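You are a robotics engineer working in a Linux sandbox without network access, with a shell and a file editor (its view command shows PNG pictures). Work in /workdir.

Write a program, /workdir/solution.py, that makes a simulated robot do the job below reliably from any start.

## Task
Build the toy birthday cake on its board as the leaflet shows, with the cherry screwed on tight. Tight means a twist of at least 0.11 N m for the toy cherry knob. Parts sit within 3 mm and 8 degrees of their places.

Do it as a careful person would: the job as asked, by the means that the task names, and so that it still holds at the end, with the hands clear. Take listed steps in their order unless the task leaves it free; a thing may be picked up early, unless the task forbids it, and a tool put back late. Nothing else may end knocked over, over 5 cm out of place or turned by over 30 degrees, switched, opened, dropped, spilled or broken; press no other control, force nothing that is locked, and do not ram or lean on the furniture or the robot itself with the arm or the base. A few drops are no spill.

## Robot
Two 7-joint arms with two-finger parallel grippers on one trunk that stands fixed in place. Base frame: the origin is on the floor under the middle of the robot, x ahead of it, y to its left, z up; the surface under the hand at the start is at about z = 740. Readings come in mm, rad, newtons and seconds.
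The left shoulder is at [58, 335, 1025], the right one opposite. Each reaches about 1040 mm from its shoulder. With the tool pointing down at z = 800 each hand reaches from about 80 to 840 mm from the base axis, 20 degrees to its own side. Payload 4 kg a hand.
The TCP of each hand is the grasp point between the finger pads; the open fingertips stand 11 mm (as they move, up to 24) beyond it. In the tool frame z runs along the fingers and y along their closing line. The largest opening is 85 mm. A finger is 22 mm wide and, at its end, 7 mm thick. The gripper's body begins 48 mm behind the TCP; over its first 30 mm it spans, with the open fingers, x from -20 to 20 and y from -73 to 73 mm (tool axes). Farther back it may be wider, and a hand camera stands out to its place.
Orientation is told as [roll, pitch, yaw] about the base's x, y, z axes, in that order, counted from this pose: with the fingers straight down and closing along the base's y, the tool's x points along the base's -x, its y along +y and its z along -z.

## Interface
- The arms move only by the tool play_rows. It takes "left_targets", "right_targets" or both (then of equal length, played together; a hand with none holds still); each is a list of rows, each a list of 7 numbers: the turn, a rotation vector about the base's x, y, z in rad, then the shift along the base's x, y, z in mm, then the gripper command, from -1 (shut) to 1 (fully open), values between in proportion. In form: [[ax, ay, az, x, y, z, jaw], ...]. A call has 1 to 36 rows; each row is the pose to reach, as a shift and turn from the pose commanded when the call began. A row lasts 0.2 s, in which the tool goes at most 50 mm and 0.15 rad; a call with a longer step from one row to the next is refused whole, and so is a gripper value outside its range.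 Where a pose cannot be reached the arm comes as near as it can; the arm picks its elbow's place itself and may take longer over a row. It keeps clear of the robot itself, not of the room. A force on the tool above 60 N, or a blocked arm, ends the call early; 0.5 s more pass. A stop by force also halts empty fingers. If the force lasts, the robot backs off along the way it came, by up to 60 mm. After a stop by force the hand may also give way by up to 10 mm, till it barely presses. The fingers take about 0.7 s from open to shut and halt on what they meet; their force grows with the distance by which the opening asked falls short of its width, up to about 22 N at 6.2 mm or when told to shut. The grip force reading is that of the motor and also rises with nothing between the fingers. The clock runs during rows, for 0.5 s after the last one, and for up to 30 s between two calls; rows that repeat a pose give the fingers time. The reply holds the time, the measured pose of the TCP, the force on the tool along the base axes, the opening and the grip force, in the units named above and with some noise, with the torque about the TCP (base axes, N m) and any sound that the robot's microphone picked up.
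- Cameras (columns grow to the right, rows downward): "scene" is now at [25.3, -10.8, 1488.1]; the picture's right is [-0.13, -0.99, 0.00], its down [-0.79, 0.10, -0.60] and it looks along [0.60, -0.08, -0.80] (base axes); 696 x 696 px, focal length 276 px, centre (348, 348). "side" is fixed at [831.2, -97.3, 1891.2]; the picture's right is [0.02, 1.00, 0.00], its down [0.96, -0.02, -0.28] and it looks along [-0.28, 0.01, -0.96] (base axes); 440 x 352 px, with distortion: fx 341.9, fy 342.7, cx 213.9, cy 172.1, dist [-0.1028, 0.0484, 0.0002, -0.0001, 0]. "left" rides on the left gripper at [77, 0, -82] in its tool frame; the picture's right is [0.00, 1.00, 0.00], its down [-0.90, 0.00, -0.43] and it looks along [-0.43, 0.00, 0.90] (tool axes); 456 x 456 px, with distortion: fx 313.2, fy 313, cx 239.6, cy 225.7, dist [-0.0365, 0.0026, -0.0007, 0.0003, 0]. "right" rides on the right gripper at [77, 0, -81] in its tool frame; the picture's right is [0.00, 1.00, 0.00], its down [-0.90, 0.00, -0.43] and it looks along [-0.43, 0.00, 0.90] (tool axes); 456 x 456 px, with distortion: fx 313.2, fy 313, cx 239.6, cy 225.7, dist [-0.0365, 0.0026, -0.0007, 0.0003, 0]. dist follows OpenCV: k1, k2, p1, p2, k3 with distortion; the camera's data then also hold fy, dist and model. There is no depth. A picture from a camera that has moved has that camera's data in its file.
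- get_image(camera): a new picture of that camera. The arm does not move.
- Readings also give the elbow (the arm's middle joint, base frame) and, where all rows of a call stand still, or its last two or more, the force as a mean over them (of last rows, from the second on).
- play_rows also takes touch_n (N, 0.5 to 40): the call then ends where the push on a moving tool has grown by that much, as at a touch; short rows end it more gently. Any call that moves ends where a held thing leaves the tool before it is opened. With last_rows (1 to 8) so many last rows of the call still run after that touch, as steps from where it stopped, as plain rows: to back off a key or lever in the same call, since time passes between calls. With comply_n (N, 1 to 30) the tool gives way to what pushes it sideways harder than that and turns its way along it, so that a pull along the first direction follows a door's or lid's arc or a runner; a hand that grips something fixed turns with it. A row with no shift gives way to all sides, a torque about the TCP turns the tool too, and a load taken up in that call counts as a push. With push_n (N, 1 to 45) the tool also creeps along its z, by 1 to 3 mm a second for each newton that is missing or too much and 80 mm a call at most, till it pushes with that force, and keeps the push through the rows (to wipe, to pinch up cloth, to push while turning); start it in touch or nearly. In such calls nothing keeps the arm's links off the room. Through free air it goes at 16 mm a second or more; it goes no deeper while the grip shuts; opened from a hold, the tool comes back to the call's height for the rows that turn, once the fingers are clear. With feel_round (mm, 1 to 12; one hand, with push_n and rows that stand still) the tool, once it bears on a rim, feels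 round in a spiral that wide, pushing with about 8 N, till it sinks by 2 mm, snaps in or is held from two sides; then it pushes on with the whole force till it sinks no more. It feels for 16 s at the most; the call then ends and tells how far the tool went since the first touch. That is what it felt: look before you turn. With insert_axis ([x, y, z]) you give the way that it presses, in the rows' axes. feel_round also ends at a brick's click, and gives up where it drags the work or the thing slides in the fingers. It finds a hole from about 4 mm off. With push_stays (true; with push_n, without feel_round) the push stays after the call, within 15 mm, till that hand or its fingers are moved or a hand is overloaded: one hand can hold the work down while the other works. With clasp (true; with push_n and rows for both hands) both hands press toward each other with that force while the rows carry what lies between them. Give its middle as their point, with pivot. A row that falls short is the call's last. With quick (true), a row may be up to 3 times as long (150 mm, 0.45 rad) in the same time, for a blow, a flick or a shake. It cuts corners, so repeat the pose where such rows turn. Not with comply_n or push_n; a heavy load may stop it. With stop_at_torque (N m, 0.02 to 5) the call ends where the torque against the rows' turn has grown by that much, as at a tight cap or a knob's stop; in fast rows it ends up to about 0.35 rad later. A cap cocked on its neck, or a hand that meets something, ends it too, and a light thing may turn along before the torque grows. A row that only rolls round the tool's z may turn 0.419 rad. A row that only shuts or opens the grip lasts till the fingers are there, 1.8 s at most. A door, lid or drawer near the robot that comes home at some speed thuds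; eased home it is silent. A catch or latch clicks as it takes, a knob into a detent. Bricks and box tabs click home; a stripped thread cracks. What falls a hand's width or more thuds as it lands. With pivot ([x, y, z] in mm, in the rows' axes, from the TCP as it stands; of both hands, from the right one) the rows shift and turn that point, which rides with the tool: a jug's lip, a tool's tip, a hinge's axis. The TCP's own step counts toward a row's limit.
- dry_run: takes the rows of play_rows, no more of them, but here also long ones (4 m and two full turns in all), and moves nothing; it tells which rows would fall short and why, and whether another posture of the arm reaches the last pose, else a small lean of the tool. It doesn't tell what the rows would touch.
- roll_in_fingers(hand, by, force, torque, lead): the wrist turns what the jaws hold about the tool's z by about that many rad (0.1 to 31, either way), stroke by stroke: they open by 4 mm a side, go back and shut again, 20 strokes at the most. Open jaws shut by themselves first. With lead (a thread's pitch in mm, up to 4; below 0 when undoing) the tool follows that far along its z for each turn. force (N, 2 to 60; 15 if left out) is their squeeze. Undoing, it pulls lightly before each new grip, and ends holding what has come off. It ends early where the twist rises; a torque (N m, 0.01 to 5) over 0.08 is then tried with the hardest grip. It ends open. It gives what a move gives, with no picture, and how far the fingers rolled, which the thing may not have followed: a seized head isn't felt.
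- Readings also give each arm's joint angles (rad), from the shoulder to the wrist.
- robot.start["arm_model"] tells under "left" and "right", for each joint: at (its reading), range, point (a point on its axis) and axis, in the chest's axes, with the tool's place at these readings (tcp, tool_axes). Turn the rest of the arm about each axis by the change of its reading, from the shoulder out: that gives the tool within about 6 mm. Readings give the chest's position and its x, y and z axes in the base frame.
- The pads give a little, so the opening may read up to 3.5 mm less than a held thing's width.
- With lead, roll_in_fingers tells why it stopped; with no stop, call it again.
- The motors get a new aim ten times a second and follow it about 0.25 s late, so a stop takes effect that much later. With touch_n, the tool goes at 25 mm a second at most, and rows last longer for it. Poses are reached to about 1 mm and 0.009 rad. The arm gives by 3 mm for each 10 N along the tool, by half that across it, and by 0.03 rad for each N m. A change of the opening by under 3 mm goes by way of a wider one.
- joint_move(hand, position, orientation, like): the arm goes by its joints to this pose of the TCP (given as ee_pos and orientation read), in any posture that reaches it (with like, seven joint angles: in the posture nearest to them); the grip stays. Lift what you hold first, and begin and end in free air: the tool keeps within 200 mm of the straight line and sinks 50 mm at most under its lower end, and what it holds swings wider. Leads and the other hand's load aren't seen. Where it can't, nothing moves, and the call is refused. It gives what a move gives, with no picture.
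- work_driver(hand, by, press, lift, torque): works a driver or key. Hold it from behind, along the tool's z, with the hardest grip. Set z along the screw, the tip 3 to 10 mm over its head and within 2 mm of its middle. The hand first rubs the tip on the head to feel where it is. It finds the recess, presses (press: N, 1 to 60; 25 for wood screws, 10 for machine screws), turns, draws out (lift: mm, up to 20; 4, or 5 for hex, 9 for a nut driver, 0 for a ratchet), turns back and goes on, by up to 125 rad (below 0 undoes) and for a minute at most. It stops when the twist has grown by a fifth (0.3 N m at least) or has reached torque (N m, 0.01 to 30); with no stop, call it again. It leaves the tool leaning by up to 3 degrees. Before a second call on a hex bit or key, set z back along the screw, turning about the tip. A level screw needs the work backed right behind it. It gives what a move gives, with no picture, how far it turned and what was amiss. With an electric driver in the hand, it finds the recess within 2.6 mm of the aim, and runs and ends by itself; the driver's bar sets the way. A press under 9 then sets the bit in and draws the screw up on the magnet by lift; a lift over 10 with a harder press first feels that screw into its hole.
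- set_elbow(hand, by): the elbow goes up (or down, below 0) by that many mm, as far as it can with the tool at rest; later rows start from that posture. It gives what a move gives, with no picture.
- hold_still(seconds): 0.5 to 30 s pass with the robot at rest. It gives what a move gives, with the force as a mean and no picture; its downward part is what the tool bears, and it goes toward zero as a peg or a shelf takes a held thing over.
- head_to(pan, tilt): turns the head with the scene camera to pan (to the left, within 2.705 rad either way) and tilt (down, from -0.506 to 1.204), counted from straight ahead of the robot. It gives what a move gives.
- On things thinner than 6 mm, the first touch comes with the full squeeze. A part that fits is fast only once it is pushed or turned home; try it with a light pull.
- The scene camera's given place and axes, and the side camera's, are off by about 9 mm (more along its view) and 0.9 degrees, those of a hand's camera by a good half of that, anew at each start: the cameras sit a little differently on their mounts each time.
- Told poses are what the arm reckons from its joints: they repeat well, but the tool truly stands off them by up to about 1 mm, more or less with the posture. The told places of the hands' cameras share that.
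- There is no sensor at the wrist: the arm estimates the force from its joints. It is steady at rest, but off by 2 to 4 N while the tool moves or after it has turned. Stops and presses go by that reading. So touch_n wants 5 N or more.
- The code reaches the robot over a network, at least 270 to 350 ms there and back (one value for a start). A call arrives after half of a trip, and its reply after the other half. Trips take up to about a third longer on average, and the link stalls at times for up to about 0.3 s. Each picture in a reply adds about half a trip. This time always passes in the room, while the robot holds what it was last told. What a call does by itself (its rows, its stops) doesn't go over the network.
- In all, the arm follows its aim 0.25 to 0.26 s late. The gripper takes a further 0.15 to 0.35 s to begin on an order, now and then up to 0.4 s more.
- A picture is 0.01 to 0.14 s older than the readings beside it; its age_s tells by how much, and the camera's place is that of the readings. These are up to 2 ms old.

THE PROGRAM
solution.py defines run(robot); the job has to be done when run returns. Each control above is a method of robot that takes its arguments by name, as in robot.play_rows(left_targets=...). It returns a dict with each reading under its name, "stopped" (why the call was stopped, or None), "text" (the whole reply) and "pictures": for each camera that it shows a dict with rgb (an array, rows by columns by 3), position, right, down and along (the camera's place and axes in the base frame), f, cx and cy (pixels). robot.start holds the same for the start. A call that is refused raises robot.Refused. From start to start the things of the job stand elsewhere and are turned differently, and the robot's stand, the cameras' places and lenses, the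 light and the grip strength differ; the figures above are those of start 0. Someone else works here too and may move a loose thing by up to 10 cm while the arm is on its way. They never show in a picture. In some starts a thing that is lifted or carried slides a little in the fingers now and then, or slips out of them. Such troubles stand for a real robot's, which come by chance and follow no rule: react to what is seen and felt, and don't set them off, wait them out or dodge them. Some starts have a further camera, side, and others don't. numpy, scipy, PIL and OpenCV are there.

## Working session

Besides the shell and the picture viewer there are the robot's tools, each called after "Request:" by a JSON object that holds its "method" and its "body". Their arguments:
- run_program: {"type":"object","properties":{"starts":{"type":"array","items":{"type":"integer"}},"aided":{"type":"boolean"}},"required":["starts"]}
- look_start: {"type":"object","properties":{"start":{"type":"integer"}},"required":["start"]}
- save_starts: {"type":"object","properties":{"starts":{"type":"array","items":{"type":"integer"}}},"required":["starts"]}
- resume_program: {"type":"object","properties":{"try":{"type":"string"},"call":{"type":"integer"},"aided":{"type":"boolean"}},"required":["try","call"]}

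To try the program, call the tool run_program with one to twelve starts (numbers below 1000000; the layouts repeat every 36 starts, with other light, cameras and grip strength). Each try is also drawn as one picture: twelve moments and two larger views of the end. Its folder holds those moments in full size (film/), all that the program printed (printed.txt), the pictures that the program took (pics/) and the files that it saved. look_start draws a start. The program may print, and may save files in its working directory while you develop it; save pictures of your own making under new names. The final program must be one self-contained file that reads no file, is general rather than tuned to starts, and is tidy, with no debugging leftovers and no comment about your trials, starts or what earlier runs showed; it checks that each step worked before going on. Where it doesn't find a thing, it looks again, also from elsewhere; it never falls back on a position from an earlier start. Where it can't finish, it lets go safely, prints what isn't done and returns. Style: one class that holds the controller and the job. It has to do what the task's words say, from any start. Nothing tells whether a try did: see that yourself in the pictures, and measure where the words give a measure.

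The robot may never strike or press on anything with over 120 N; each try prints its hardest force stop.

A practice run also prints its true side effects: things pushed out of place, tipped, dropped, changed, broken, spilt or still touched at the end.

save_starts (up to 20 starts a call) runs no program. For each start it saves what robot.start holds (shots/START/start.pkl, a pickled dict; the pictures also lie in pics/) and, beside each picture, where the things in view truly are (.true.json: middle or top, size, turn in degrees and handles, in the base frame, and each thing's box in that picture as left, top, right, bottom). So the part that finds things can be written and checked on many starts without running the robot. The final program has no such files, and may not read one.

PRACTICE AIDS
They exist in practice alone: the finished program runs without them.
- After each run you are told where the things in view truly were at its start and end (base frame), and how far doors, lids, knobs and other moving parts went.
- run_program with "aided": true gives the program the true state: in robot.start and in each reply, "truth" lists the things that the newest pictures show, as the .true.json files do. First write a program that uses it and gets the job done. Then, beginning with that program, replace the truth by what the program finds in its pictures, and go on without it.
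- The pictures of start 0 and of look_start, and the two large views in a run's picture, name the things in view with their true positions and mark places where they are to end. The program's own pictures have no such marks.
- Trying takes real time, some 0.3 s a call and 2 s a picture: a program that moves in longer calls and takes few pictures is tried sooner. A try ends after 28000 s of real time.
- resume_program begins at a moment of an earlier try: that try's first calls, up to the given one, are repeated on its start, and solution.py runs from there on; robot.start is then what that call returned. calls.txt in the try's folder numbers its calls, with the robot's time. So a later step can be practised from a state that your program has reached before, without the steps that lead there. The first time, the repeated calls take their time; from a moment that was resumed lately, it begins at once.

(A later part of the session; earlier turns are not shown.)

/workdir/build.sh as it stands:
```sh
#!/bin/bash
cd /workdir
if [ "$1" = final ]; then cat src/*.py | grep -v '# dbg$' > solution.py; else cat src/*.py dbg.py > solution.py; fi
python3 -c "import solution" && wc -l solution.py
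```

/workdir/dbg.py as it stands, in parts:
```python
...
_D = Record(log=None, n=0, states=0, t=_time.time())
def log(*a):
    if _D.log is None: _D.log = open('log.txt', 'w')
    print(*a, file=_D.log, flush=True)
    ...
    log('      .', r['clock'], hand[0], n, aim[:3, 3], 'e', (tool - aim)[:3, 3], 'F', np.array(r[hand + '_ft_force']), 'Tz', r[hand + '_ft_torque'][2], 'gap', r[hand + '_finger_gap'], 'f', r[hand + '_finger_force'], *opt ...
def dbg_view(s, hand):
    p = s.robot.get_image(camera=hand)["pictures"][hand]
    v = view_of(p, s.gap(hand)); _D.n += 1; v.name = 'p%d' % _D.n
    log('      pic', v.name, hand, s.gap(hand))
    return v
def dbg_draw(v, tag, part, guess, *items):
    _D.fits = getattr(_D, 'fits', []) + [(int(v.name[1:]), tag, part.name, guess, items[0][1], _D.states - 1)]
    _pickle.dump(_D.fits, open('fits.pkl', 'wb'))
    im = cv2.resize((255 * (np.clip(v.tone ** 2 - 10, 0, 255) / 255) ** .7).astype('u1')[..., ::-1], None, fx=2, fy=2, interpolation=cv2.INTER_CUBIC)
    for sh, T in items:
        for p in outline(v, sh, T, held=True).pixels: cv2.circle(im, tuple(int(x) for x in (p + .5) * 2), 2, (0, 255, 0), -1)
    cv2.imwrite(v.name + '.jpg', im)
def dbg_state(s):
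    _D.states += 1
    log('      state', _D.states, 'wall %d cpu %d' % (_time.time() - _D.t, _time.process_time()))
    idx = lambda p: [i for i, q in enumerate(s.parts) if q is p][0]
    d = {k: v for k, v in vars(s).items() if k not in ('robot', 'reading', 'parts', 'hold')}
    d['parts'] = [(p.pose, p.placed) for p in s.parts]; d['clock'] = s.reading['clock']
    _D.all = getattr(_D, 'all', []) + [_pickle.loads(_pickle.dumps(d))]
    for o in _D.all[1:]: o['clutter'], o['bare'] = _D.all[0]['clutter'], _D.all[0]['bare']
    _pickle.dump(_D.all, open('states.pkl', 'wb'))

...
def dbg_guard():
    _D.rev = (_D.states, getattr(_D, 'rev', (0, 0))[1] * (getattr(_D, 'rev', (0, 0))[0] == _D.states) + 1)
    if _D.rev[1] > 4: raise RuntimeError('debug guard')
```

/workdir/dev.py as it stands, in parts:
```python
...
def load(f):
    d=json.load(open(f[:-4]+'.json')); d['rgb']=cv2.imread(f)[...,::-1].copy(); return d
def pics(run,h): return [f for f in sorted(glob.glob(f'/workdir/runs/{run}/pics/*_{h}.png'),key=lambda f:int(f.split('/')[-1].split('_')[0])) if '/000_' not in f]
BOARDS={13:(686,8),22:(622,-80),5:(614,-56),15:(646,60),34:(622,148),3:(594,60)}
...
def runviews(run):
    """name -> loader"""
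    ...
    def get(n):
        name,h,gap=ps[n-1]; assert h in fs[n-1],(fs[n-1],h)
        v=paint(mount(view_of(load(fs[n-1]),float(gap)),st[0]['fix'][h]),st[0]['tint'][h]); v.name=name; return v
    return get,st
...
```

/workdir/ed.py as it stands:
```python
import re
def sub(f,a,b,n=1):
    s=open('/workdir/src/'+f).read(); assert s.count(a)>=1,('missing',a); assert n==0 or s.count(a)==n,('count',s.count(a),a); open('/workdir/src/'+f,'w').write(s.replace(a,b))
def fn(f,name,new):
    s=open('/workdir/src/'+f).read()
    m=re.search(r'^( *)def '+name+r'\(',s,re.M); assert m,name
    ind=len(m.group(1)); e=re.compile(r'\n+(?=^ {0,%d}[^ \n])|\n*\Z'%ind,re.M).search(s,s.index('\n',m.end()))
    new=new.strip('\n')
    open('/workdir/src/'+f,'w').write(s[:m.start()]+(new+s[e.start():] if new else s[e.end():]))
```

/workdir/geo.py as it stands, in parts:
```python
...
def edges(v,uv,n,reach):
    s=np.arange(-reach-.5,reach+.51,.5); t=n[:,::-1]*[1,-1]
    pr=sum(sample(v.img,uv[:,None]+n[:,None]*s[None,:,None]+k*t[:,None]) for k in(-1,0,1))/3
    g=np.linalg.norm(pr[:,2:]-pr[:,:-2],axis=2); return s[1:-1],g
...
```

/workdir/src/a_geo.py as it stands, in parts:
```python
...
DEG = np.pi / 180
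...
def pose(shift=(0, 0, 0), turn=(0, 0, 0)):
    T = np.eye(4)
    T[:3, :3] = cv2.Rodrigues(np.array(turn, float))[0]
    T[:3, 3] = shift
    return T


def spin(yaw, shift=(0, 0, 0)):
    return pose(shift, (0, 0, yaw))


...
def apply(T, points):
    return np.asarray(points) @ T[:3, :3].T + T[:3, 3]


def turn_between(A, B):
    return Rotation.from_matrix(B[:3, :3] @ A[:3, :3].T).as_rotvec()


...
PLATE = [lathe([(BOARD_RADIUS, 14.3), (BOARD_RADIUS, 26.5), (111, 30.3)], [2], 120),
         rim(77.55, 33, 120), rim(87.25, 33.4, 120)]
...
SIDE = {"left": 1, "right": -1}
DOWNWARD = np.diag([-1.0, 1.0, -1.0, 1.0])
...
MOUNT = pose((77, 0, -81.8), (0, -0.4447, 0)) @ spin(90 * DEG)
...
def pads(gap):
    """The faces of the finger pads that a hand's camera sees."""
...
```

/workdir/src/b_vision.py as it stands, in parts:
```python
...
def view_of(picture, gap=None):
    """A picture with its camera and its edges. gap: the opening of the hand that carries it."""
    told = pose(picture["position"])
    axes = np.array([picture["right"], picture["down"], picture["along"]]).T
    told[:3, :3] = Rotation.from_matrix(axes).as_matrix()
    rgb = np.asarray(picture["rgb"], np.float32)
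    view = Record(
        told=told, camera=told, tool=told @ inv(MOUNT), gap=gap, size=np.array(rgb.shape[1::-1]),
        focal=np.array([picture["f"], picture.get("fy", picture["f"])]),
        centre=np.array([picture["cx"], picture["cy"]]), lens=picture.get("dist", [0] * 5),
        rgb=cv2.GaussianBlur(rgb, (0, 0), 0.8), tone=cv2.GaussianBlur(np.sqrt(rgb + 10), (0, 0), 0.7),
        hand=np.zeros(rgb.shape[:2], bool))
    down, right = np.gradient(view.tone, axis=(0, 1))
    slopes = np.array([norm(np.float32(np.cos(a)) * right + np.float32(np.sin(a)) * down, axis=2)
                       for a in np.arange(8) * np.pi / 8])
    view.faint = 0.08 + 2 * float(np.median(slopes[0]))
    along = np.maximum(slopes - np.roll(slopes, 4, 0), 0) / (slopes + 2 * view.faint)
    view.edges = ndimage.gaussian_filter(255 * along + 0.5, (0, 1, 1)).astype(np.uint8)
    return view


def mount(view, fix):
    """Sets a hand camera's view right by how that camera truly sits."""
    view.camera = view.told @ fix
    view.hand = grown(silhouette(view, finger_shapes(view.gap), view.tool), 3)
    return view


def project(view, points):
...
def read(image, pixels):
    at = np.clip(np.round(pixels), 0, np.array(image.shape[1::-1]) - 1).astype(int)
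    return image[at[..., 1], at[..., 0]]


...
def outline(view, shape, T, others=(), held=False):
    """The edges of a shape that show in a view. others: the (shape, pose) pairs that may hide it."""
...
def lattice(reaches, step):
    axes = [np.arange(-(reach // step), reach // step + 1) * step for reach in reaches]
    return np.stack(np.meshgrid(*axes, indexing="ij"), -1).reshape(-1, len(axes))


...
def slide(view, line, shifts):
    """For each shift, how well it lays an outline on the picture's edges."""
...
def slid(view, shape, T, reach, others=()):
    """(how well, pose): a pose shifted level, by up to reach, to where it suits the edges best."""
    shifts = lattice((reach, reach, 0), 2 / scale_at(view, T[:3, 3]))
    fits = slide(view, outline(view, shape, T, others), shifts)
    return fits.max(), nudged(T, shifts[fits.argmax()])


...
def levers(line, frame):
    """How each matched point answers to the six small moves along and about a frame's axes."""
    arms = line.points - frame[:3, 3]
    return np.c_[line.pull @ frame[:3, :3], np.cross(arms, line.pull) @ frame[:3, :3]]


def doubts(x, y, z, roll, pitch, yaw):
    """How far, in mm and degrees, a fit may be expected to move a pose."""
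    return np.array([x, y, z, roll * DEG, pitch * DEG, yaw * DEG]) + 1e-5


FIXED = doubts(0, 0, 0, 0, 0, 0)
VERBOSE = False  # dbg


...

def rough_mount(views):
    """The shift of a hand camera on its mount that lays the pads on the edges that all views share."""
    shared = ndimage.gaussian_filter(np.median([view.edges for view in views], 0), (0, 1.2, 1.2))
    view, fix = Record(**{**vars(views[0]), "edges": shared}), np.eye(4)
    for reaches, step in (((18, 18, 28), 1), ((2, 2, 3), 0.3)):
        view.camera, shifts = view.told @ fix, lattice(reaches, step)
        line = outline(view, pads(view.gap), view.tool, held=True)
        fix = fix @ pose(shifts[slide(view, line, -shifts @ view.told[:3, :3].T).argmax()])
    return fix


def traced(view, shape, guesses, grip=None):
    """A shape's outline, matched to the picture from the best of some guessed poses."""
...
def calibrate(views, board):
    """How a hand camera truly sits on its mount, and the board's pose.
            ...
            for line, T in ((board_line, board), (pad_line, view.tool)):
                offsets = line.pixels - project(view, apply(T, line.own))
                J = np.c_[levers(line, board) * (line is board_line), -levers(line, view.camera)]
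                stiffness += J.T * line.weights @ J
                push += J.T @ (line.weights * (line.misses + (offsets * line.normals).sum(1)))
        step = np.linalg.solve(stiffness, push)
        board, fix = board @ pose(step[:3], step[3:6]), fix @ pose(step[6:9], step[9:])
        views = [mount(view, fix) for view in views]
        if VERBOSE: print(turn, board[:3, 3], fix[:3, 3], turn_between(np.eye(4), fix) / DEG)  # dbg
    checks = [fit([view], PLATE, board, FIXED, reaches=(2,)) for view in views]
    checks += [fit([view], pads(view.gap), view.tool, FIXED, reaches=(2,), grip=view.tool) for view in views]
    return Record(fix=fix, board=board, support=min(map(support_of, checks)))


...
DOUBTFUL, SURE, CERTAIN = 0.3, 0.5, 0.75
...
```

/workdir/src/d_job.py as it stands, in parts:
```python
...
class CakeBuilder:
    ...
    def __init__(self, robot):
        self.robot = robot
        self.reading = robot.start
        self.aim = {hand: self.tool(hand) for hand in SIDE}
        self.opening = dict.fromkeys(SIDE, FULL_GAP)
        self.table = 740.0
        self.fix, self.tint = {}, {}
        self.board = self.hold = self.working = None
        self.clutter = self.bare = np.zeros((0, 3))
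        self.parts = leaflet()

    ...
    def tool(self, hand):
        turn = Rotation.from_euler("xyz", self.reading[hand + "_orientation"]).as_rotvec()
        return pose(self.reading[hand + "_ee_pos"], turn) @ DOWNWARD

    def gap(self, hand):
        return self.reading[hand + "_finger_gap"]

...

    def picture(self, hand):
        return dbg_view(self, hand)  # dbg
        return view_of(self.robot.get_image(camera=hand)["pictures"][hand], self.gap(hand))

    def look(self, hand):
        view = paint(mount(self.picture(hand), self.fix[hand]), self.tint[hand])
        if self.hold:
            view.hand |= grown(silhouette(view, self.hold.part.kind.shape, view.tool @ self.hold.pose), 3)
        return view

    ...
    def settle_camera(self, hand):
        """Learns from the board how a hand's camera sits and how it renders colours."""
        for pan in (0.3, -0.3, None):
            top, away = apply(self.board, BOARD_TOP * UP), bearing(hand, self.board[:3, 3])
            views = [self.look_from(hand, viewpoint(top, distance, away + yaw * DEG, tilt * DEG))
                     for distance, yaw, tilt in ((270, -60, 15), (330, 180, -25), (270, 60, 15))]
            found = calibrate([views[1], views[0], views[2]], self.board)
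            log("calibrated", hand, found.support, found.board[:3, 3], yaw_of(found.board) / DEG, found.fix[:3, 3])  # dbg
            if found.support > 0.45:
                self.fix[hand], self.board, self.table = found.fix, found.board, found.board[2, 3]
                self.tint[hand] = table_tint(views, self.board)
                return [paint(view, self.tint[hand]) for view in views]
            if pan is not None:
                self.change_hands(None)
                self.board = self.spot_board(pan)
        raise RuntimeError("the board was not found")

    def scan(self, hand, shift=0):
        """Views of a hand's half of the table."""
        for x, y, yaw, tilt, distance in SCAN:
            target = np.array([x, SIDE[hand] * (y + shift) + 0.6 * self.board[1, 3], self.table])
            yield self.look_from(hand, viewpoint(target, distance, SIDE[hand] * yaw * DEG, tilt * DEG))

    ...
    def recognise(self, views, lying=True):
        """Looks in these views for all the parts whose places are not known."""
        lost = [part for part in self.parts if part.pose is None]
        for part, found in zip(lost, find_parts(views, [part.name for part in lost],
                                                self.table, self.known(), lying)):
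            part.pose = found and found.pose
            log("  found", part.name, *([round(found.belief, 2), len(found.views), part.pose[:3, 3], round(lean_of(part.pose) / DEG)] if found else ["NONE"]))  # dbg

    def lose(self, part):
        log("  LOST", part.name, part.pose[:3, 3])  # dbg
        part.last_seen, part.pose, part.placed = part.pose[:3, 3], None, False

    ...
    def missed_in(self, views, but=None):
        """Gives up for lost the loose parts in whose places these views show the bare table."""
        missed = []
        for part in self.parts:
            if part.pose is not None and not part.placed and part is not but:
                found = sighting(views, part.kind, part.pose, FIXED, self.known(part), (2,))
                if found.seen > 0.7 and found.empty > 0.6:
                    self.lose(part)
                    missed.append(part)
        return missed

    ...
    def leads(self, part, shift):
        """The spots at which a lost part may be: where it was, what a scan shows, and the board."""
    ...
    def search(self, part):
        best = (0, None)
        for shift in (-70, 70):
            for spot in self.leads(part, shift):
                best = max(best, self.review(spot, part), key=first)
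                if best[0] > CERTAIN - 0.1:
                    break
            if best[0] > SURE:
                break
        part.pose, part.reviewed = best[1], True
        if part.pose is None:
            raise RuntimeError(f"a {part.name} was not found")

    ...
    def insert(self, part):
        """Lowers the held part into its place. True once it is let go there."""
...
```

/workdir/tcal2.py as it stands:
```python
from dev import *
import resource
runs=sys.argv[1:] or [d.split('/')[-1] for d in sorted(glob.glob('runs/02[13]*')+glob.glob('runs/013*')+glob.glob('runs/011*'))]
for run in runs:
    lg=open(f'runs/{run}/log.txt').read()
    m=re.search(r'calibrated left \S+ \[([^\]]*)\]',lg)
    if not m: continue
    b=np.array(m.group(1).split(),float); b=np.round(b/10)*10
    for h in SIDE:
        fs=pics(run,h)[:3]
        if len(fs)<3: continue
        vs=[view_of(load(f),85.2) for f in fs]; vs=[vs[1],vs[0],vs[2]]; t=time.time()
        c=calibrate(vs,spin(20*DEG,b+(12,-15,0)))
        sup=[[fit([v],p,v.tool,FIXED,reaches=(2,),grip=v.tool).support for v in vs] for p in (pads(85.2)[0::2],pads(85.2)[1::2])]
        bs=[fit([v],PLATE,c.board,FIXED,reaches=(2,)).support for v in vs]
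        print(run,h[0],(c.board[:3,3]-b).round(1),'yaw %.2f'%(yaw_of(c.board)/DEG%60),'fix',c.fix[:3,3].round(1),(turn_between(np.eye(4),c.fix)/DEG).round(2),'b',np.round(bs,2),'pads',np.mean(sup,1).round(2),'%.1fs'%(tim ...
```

View /workdir/v/a.png

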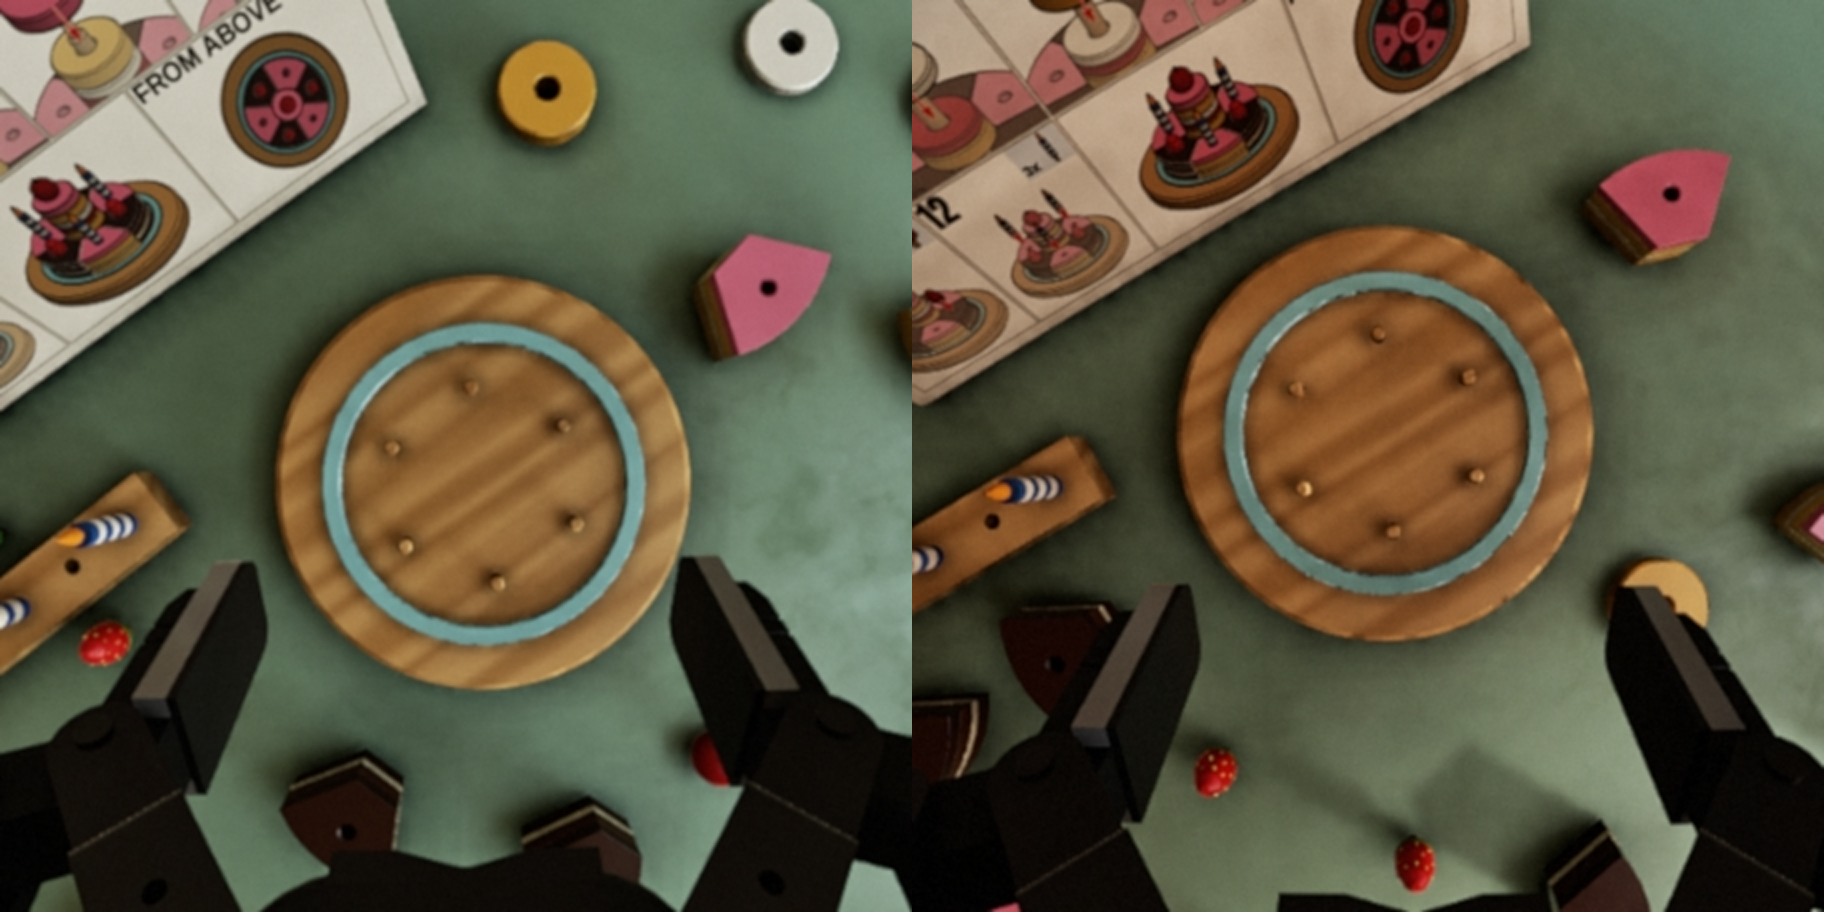

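```bash
cd /workdir && cat > t1.py <<'EOF'
from dev import *
def cal2(views,c,free,its=5,out=False):
    fix,board=c.fix,c.board; f0=views[0].focal.copy(); c0=views[0].centre.copy(); l0=list(views[0].lens); x=np.zeros(5)
    for v in views: mount(v,fix)
    for it in range(its):
        S=np.diag(np.r_[doubts(5,5,5,0,0,2),doubts(4,4,4,2,2,2),np.array(free)+1e-7]**-2); P=np.zeros(17); rr=[]
        for v in views:
            bl=traced(v,PLATE,[slid(v,PLATE,board,8)[1]]); pl=traced(v,pads(85.2),[v.tool],v.tool)
            for line,T in ((bl,board),(pl,v.tool)):
                off=line.pixels-project(v,apply(T,line.own)); d=line.pixels-v.centre; r2=((d/v.focal)**2).sum(1)
                J=np.c_[levers(line,board)*(line is bl),-levers(line,v.camera),(d*line.normals).sum(1),line.normals,r2*(d*line.normals).sum(1),d[:,1]*line.normals[:,1]]
                r=line.misses+(off*line.normals).sum(1); rr.append(np.sqrt(np.average(r**2,weights=line.weights)))
                S+=J.T*line.weights@J; P+=J.T@(line.weights*r)
        s=np.linalg.solve(S,P); board,fix=board@pose(s[:3],s[3:6]),fix@pose(s[6:9],s[9:12]); x+=s[12:]
        for v in views: v.focal=f0*(1+x[0])*(1,1+x[4]); v.centre=c0+x[1:3]; v.lens=[l0[0]+x[3]]+l0[1:]; mount(v,fix)
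    for v in views: v.focal=f0; v.centre=c0; v.lens=l0; mount(v,c.fix)
    if out: return x[0]*100,board[2,3]-740,c.board[2,3]-740,fix[2,3]
    return 'b %s fix %s %s f %.2f%% c %s k %.3f asp %.2f%% rms %s'%(board[:3,3],fix[:3,3],turn_between(np.eye(4),fix)/DEG,x[0]*100,x[1:3].round(1),x[3],x[4]*100,np.reshape(rr,(-1,2)).mean(0))
if __name__=='__main__':
  for run in ('023_start18','021_start9'):
    get,st=runviews(run); ps=re.findall(r'pic p(\d+) left 85',open(f'runs/{run}/log.txt').read())
    vs=[get(2),get(1),get(3)]; c=calibrate(vs,spin(20*DEG,(620,-100,740)))
    for n in ps[3:40]:
        v=mount(get(int(n)),c.fix)
        if outline(v,PLATE,c.board).share>.4 and len(vs)<16: vs.append(v)
    print(run,[v.name for v in vs])
    for free in ((0,0,0,0,0),(.02,0,0,0,0),(0,5,5,0,0),(.02,5,5,0,0),(0,0,0,.03,0),(.02,5,5,.03,.02)): print('  ',cal2(vs,c,free))
EOF
OMP_NUM_THREADS=1 python3 t1.py > v/o1.txt & cat > t2.py <<'EOF'
from t1 import *
R=[]
for run in [d.split('/')[-1] for d in sorted(glob.glob('runs/02[13]*')+glob.glob('runs/013*')+glob.glob('runs/011_start[02]')+['runs/011_start13'])]:
  for h in SIDE:
    lg=open(f'runs/{run}/log.txt').read()
    b=np.round(np.array(re.search(r'calibrated left \S+ \[([^\]]*)\]',lg).group(1).split(),float)/10)*10
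    vs=[view_of(load(f),85.2) for f in pics(run,h)[:3]]; vs=[vs[1],vs[0]]+vs[2:]
    R.append(cal2(vs,calibrate(vs,spin(20*DEG,b)),(.02,0,0,0,0),3,True))
R=np.array(R); R=R[np.argsort(R[:,3])]; print(R.T.round(1))
EOF
OMP_NUM_THREADS=1 python3 t2.py; wait; cat v/o1.txt
```

```text
[[ -0.3   0.   -3.1  -0.   -0.6  -0.   -0.    0.5  -0.6  -0.1   0.    0.2   0.    0.2   0.2   0.1  -0.    0.8  -0.3  -0.1   0.3  -0.4   0.4   0.2   0.1  -0.4  -0.3  -0.7  -0.    0.2  -0.    0.
    0.    0.   -0.1  -0.3   0.1  -0.1  -0.1  -0.1  -0.1  -0.2  -0.5   0.   -0.2   0.1  -0.    0.    0.1  -0.2   0.1  -0.1   0.1  -0.    0.3  -0.1  -0.    0.2]
 [  0.9   0.2   1.1   0.1   0.9   0.8  -0.4  -0.5   1.3   0.1   0.7   0.1   0.3  -0.   -0.4  -1.3  -0.1  -1.1   1.   -0.   -0.2  -0.    0.3  -0.5   0.2   1.1   1.4   0.4   0.5  -0.3  -0.8   0.9
   -0.4  -0.1   0.3   0.8  -0.3   0.3  -0.2  -0.3   0.5   0.4   0.9   0.1   0.2   0.    0.1   0.2   0.6   0.1  -0.1   0.5   0.    0.   -0.7   0.4   0.3  -0.5]
 [  0.6   0.3  -2.8   0.1   0.2   0.8  -0.5   0.2   0.4  -0.    0.7   0.3   0.3   0.2  -0.   -1.1  -0.1   0.    0.4  -0.2   0.2  -0.6   0.8  -0.3   0.3   0.6   0.9  -0.7   0.5   0.   -0.9   1.
   -0.4  -0.1   0.1   0.2  -0.2   0.1  -0.4  -0.4   0.3   0.1   0.2   0.1  -0.    0.2   0.    0.3   0.8  -0.2   0.    0.3   0.1  -0.1  -0.3   0.3   0.3  -0.2]
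 [-10.9  -9.3  -8.9  -8.7  -8.   -7.8  -7.5  -7.5  -6.7  -5.6  -4.5  -4.4  -4.1  -3.   -1.7  -1.6  -1.5  -0.6  -0.6  -0.6  -0.6  -0.6  -0.4  -0.3  -0.2  -0.1   0.4   0.7   0.7   0.8   1.2   1.3
    1.3   1.8   1.8   2.    2.2   2.3   2.4   2.5   2.8   3.4   4.6   5.5   5.8   5.9   6.1   6.2   6.3   7.2   7.2   8.8   9.5  10.3  11.1  11.6  16.7  16.7]]
023_start18 ['p2', 'p1', 'p3', 'p5', 'p25', 'p26', 'p48', 'p103', 'p104', 'p116']
   b [ 621.38 -100.9   736.36] fix [  1.95  -0.13 -12.64] [-0.04  0.41  0.83] f -0.00% c [-0. -0.] k -0.000 asp -0.00% rms [1.01 0.62]
   b [ 620.8  -100.54  740.63] fix [ 1.94 -0.66 -9.36] [-0.42  0.43  0.83] f -2.75% c [-0. -0.] k 0.000 asp -0.00% rms [0.75 0.49]
   b [ 621.18 -100.86  737.31] fix [  1.8   -0.49 -12.93] [ 0.61 -0.06  0.78] f -0.00% c [-3.2 -4.6] k 0.000 asp -0.00% rms [1.   0.54]
   b [ 621.1  -100.72  739.5 ] fix [ 2.08 -0.52 -9.82] [-0.44 -0.42  0.86] f -2.26% c [-4.8  0.8] k 0.000 asp -0.00% rms [0.75 0.47]
   b [ 621.43 -100.93  736.84] fix [  1.89  -0.28 -12.07] [-0.1   0.44  0.81] f -0.00% c [-0. -0.] k -0.013 asp -0.00% rms [0.98 0.58]
   b [ 621.07 -100.72  739.42] fix [  1.93  -0.75 -10.63] [-0.16 -0.37  0.8 ] f -1.95% c [-4.7 -1.1] k 0.010 asp -0.44% rms [0.72 0.45]
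021_start9 ['p2', 'p1', 'p3', 'p5', 'p28', 'p64']
   b [ 619.59 -100.43  739.64] fix [-3.83  2.64 -8.7 ] [-0.22 -0.36  0.18] f 0.00% c [ 0. -0.] k -0.000 asp 0.00% rms [0.49 0.34]
   b [ 619.63 -100.46  739.42] fix [-3.84  2.67 -8.95] [-0.19 -0.35  0.18] f 0.21% c [ 0. -0.] k -0.000 asp 0.00% rms [0.48 0.34]
   b [ 619.59 -100.42  739.69] fix [-3.81  2.61 -8.73] [-0.17 -0.4   0.19] f 0.00% c [-0.3 -0.3] k -0.000 asp 0.00% rms [0.49 0.34]
   b [ 619.64 -100.45  739.47] fix [-3.8   2.63 -9.05] [-0.1  -0.44  0.2 ] f 0.26% c [-0.5 -0.6] k -0.000 asp 0.00% rms [0.49 0.34]
   b [ 619.62 -100.45  739.79] fix [-3.82  2.59 -8.52] [-0.24 -0.36  0.19] f 0.00% c [0. 0.] k -0.004 asp 0.00% rms [0.48 0.34]
   b [ 619.58 -100.52  739.64] fix [-3.85  2.7  -8.15] [-0.54 -0.5   0.19] f -0.07% c [-0.9  1.9] k -0.010 asp 0.12% rms [0.48 0.34]
```

```bash
cd /workdir && sed -e 's/for line,T in ((bl,board),(pl,v.tool)):/for line,T in ((bl,board),(bl,board)):/' -e 's/for free in ((0,0,0,0,0),(.02,0,0,0,0),.*): print/for free in ((0,0,0,0,0),(.02,0,0,0,0)): print/' t1.py > t3.py && OMP_NUM_THREADS=1 python3 t3.py; python3 - <<'EOF'
import pickle,numpy as np
np.set_printoptions(suppress=True,precision=3,linewidth=200)
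import sys; sys.path.insert(0,'/workdir')
from dev import *
for s in (9,17,18,19):
    try: d=pickle.load(open(f'/workdir/shots/{s}/start.pkl','rb'))
    except Exception as e: print(s,e); continue
    for h in SIDE:
        p=d['pictures'][h]; v=view_of(p,85.2)
        T=pose(d[h+'_ee_pos'],Rotation.from_euler('xyz',d[h+'_orientation']).as_rotvec())@DOWNWARD
        print(s,h,p['f'],(inv(T)@v.told)[:3,3],turn_between(T,v.tool)/DEG, rough_mount([v])[:3,3])
EOF
```

```text
023_start18 ['p2', 'p1', 'p3', 'p5', 'p25', 'p26', 'p48', 'p103', 'p104', 'p116']
   b [ 620.68 -100.27  740.8 ] fix [  1.43  -0.36 -17.99] [-0.39  0.51  0.86] f -0.00% c [-0. -0.] k 0.000 asp -0.00% rms [0.54 0.54]
   b [ 620.68 -100.27  740.79] fix [  1.43  -0.33 -18.09] [-0.38  0.51  0.86] f 0.04% c [-0. -0.] k 0.000 asp -0.00% rms [0.54 0.54]
021_start9 ['p2', 'p1', 'p3', 'p5', 'p28', 'p64']
   b [ 619.41 -100.47  740.68] fix [-3.17  4.3  -9.59] [ 0.   -0.46  0.14] f 0.00% c [0. 0.] k -0.000 asp -0.00% rms [0.43 0.43]
   b [ 619.46 -100.49  740.51] fix [ -3.05   4.31 -10.35] [ 0.01 -0.49  0.15] f 0.40% c [0. 0.] k 0.000 asp -0.00% rms [0.42 0.42]
9 left 313.2 [ 77.16  -0.15 -81.65] [-0.01 -0.12 -0.06] [-4.7  3.  -8.7]
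9 right 313.2 [ 76.74  -0.1  -81.95] [ 0.01 -0.01 -0.01] [-4.7 -3.  -0.3]
17 left 313.2 [ 77.04   0.35 -82.25] [-0.16  0.03  0.01] [ -2.3  -4.7 -11. ]
17 right 313.2 [ 76.84  -0.32 -81.55] [-0.07 -0.06  0.03] [-2.7  0.7 -0.3]
18 left 313.2 [ 74.35   0.25 -77.45] [-0.05 -0.03  0.19] [  2.    0.3 -12.6]
18 right 313.2 [ 77.3    0.05 -82.  ] [-0.04 -0.1   0.23] [-2.3  5.7  2.7]
19 left 313.2 [ 77.2   -0.05 -82.2 ] [ 0.   -0.   -0.03] [ 0.  -0.6 16.7]
19 right 313.2 [ 76.5   -0.15 -82.  ] [ 0.04  0.06 -0.02] [ 5.  -2.3 11.7]
```

```bash
cd /workdir && cat > t.py <<'EOF'
from dev import *
A=[]
for f in sorted(glob.glob('shots/*/start.pkl')):
    d=pickle.load(open(f,'rb'))
    for h in SIDE:
        p=d['pictures'][h]; told=pose(p['position']); told[:3,:3]=np.array([p['right'],p['down'],p['along']]).T
        T=pose(d[h+'_ee_pos'],Rotation.from_euler('xyz',d[h+'_orientation']).as_rotvec())@DOWNWARD
        o=inv(T@MOUNT)@told; A.append(np.r_[o[:3,3],turn_between(np.eye(4),o)/DEG,p['f'],p['cx'],p['cy'],p['dist'][0],p['rgb'].shape[0]])
        if abs(A[-1][:3]).max()>.9: print(f,h,A[-1])
A=np.array(A); print(len(A),np.median(A,0),A.std(0),abs(A).max(0))
EOF
OMP_NUM_THREADS=1 python3 t.py; grep -n "MOUNT\|view_of" src/*.py dbg.py | cut -c1-150
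```

```text
shots/1/start.pkl right [ -0.3   -1.44   0.14   0.06  -0.07   0.01 313.2  239.6  225.7   -0.04 456.  ]
shots/18/start.pkl left [  0.25   0.52   5.07  -0.03   0.04  -0.2  313.2  239.6  225.7   -0.04 456.  ]
shots/30/start.pkl left [ -0.4   -1.75  -0.5   -0.08  -0.03  -0.02 313.2  239.6  225.7   -0.04 456.  ]
shots/35/start.pkl left [ -0.34  -3.4   -0.07   0.04  -0.05   0.04 313.2  239.6  225.7   -0.04 456.  ]
72 [ -0.09   0.18  -0.07  -0.    -0.     0.01 313.2  239.6  225.7   -0.04 456.  ] [0.28 0.57 0.64 0.06 0.06 0.07 0.   0.   0.   0.   0.  ] [  0.7    3.4    5.07   0.12   0.17   0.23 313.2  239.6  225.7    0.04 456.  ]
src/a_geo.py:230:MOUNT = pose((77, 0, -81.8), (0, -0.4447, 0)) @ spin(90 * DEG)
src/a_geo.py:247:    return nudged(T, target - apply(T @ MOUNT, (0, 0, distance)))
src/b_vision.py:4:def view_of(picture, gap=None):
src/b_vision.py:11:        told=told, camera=told, tool=told @ inv(MOUNT), gap=gap, size=np.array(rgb.shape[1::-1]),
src/d_job.py:144:        return view_of(self.robot.get_image(camera=hand)["pictures"][hand], self.gap(hand))
src/d_job.py:173:        view = view_of(self.robot.get_image(camera="scene")["pictures"]["scene"])
dbg.py:15:    v = view_of(p, s.gap(hand)); _D.n += 1; v.name = 'p%d' % _D.n
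```

```bash
cd /workdir && cat > e1.py <<'EOF'
from ed import *
V='b_vision.py'; G='a_geo.py'; J='d_job.py'
sub(V,'''def view_of(picture, gap=None):
    """A picture with its camera and its edges. gap: the opening of the hand that carries it."""
    told = pose(picture["position"])''','''def view_of(picture):
    """A picture with its camera and its edges."""
    camera = pose(picture["position"])''')
sub(V,"    told[:3, :3] = Rotation","    camera[:3, :3] = Rotation")
sub(V,"told=told, camera=told, tool=told @ inv(MOUNT), gap=gap, size","camera=camera, size")
sub(V,'''    """Sets a hand camera's view right by how that camera truly sits."""
    view.camera = view.told @ fix''','''    """Sets a hand camera's view right. fix: how that camera truly sits in the tool's frame."""
    view.camera = view.tool @ fix''')
fn(V,'rough_mount','''def rough_mount(views):
    """A hand camera's pose in the tool that lays the pads on the edges which all views share."""
    shared = ndimage.gaussian_filter(np.median([view.edges for view in views], 0), (0, 1.2, 1.2))
    view, fix = Record(**{**vars(views[0]), "edges": shared}), MOUNT
    for reaches, step in (((18, 18, 28), 1), ((2, 2, 3), 0.3)):
        view.camera, shifts = view.tool @ fix, lattice(reaches, step)
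        line = outline(view, pads(view.gap), view.tool, held=True)
        fix = fix @ pose(shifts[slide(view, line, -shifts @ view.camera[:3, :3].T).argmax()])
    return fix
''')
sub(V,"        if VERBOSE: print(turn, board[:3, 3], fix[:3, 3], turn_between(np.eye(4), fix) / DEG)  # dbg\n","")
sub(V,"VERBOSE = False  # dbg\n","")
fn(J,'picture','''    def picture(self, hand):
        """A view from a hand. Its camera's place tells the tool's pose better than one reading."""
        view = view_of(self.robot.get_image(camera=hand)["pictures"][hand])
        self.offsets[hand].append((inv(view.camera) @ self.tool(hand) @ MOUNT)[:3, 3])
        view.tool = view.camera @ pose(np.mean(self.offsets[hand], 0)) @ inv(MOUNT)
        view.gap = self.gap(hand)
        dbg_view(self, hand, view)  # dbg
        return view
''')
sub(J,"        self.fix, self.tint = {}, {}\n","        self.fix, self.tint, self.offsets = {}, {}, {hand: [] for hand in SIDE}\n")
sub(J,"found.fix[:3, 3])  # dbg","(inv(MOUNT) @ found.fix)[:3, 3], np.mean(self.offsets[hand], 0))  # dbg")
sub(J,"if found.support > 0.45:\n                self.fix","if found.support > SURE:\n                self.fix")
fn(J,'leads','''    def leads(self, part, afresh):
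        """The spots at which a lost part may be: where it was, what a scan shows, and the board.

        afresh: tell all the loose parts apart anew, since it may have been taken for another.
        """
        if part.last_seen is not None:
            yield part.last_seen
        hands = sorted(SIDE, key=lambda hand: hand != self.working)
        for group in [hands] if afresh else zip(hands):
            views = [view for hand in group for view in self.scan(hand, 70 if afresh else -70)]
            for other in self.loose() if afresh else ():
                self.lose(other)
            self.recognise(views)
            if part.pose is not None:
                spot, part.pose = part.pose[:3, 3], None
                yield spot
        yield self.board[:3, 3]
''')
sub(J,'''        for shift in (-70, 70):
            for spot in self.leads(part, shift):''','''        for afresh in (False, True):
            for spot in self.leads(part, afresh):''')
sub(J,'''    def lose(self, part):''','''    def loose(self):
        return [part for part in self.parts if part.pose is not None and not part.placed]

    def lose(self, part):''')
sub(J,'''        for part in self.parts:
            if part.pose is not None and not part.placed and part is not but:
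                found = sighting''','''        for part in self.loose():
            if part is not but:
                found = sighting''')
s=open('dbg.py').read()
a=s.index('def dbg_view'); b=s.index('def dbg_draw')
s=s[:a]+'''def dbg_view(s, hand, v):
    _D.n += 1; v.name = 'p%d' % _D.n
    log('      pic', v.name, hand, s.gap(hand), s.offsets[hand][-1].round(2).tolist())
'''+s[b:]
s=s.replace("'wall %d cpu %d' % (_time.time() - _D.t, _time.process_time())","'wall %d cpu %d MB %d' % (_time.time() - _D.t, _time.process_time(), __import__('resource').getrusage(0).ru_maxrss // 1024)")
s=s.replace("if _D.rev[1] > 4","if _D.rev[1] > 9")
open('dbg.py','w').write(s)
s=open('dev.py').read()
s=s.replace("def pics(run,h)",'''_view_of=view_of
def view_of(p,gap=None,off=(0,0,0)):
    v=_view_of(p); v.tool=v.camera@pose(off)@inv(MOUNT); v.gap=gap; return v
def pics(run,h)''',1)
s=s.replace("mount(view_of(load(fs[n-1]),float(gap)),st[0]['fix'][h])","mount(view_of(load(fs[n-1]),float(gap),np.mean(st[-1]['offsets'][h],0) if 'offsets' in st[0] else (0,0,0)),(np.eye(4) if 'offsets' in st[0] else MOUNT)@st[0]['fix'][h])")
open('dev.py','w').write(s)
EOF
python3 e1.py && sed -i 's/vs=\[view_of(load(f),85.2) for f in fs\]/vs=[view_of(load(f),85.2,(0,0,-5*(run+h=="023_start18left"))) for f in fs]/; s/c=calibrate(vs,spin(20\*DEG,b+(12,-15,0)))/c=calibrate(vs,spin(20*DEG,b+(12,-15,0))); c.fix=inv(MOUNT)@c.fix/' tcal2.py && OMP_NUM_THREADS=1 python3 tcal2.py 023_start18 023_start27 013_start22 && awk '{print $0}' v/cal_b.txt | grep -o 'b \[.*' | sort | head -3; ./build.sh; ls drops.json
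```

```text
023_start18 l [ 0.7 -0.6  0.4] yaw 30.39 fix [  1.7  -0.7 -12. ] [-0.42  0.45  0.62] b [0.76 0.81 0.7 ] pads [0.88 0.9 ] 2.5s 170
023_start18 r [-0.1 -0.8  0.3] yaw 30.10 fix [-3.1  5.9  2.7] [ 0.28  0.43 -0.02] b [0.71 0.73 0.68] pads [0.87 0.87] 2.5s 182
023_start27 l [-0.6 -0.1  1. ] yaw 30.22 fix [ 2.6 -1.6  1.3] [-0.52 -0.55 -0.63] b [0.65 0.79 0.65] pads [0.84 0.82] 2.7s 184
023_start27 r [-1.  -1.2  0.2] yaw 29.80 fix [ 2.4 -2.6  1.6] [-0.    0.08  0.19] b [0.85 0.77 0.78] pads [0.9 0.9] 2.4s 184
013_start22 l [-0.6 -0.5 -0. ] yaw 30.02 fix [0.1 2.8 5.6] [-0.04 -0.07  0.19] b [0.81 0.76 0.68] pads [0.94 0.91] 2.6s 188
013_start22 r [-0.1 -0.9  0.4] yaw 30.33 fix [ 2.9  5.9 -7.5] [-0.42  0.31 -0.14] b [0.61 0.66 0.69] pads [0.87 0.82] 2.7s 188
b [0.54 0.53 0.54] pads [0.76 0.72] 1.6s 189
b [0.6  0.66 0.68] pads [0.86 0.83] 1.8s 183
b [0.61 0.66 0.69] pads [0.87 0.82] 1.9s 183
1797 solution.py
ls: cannot access 'drops.json': No such file or directory
```

```bash
cd /workdir && python3 - <<'EOF'
from ed import *
sub('d_job.py',"if found.support > SURE:\n                self.fix","if found.support > 0.42:\n                self.fix")
EOF
./build.sh
```

```text
1797 solution.py
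```

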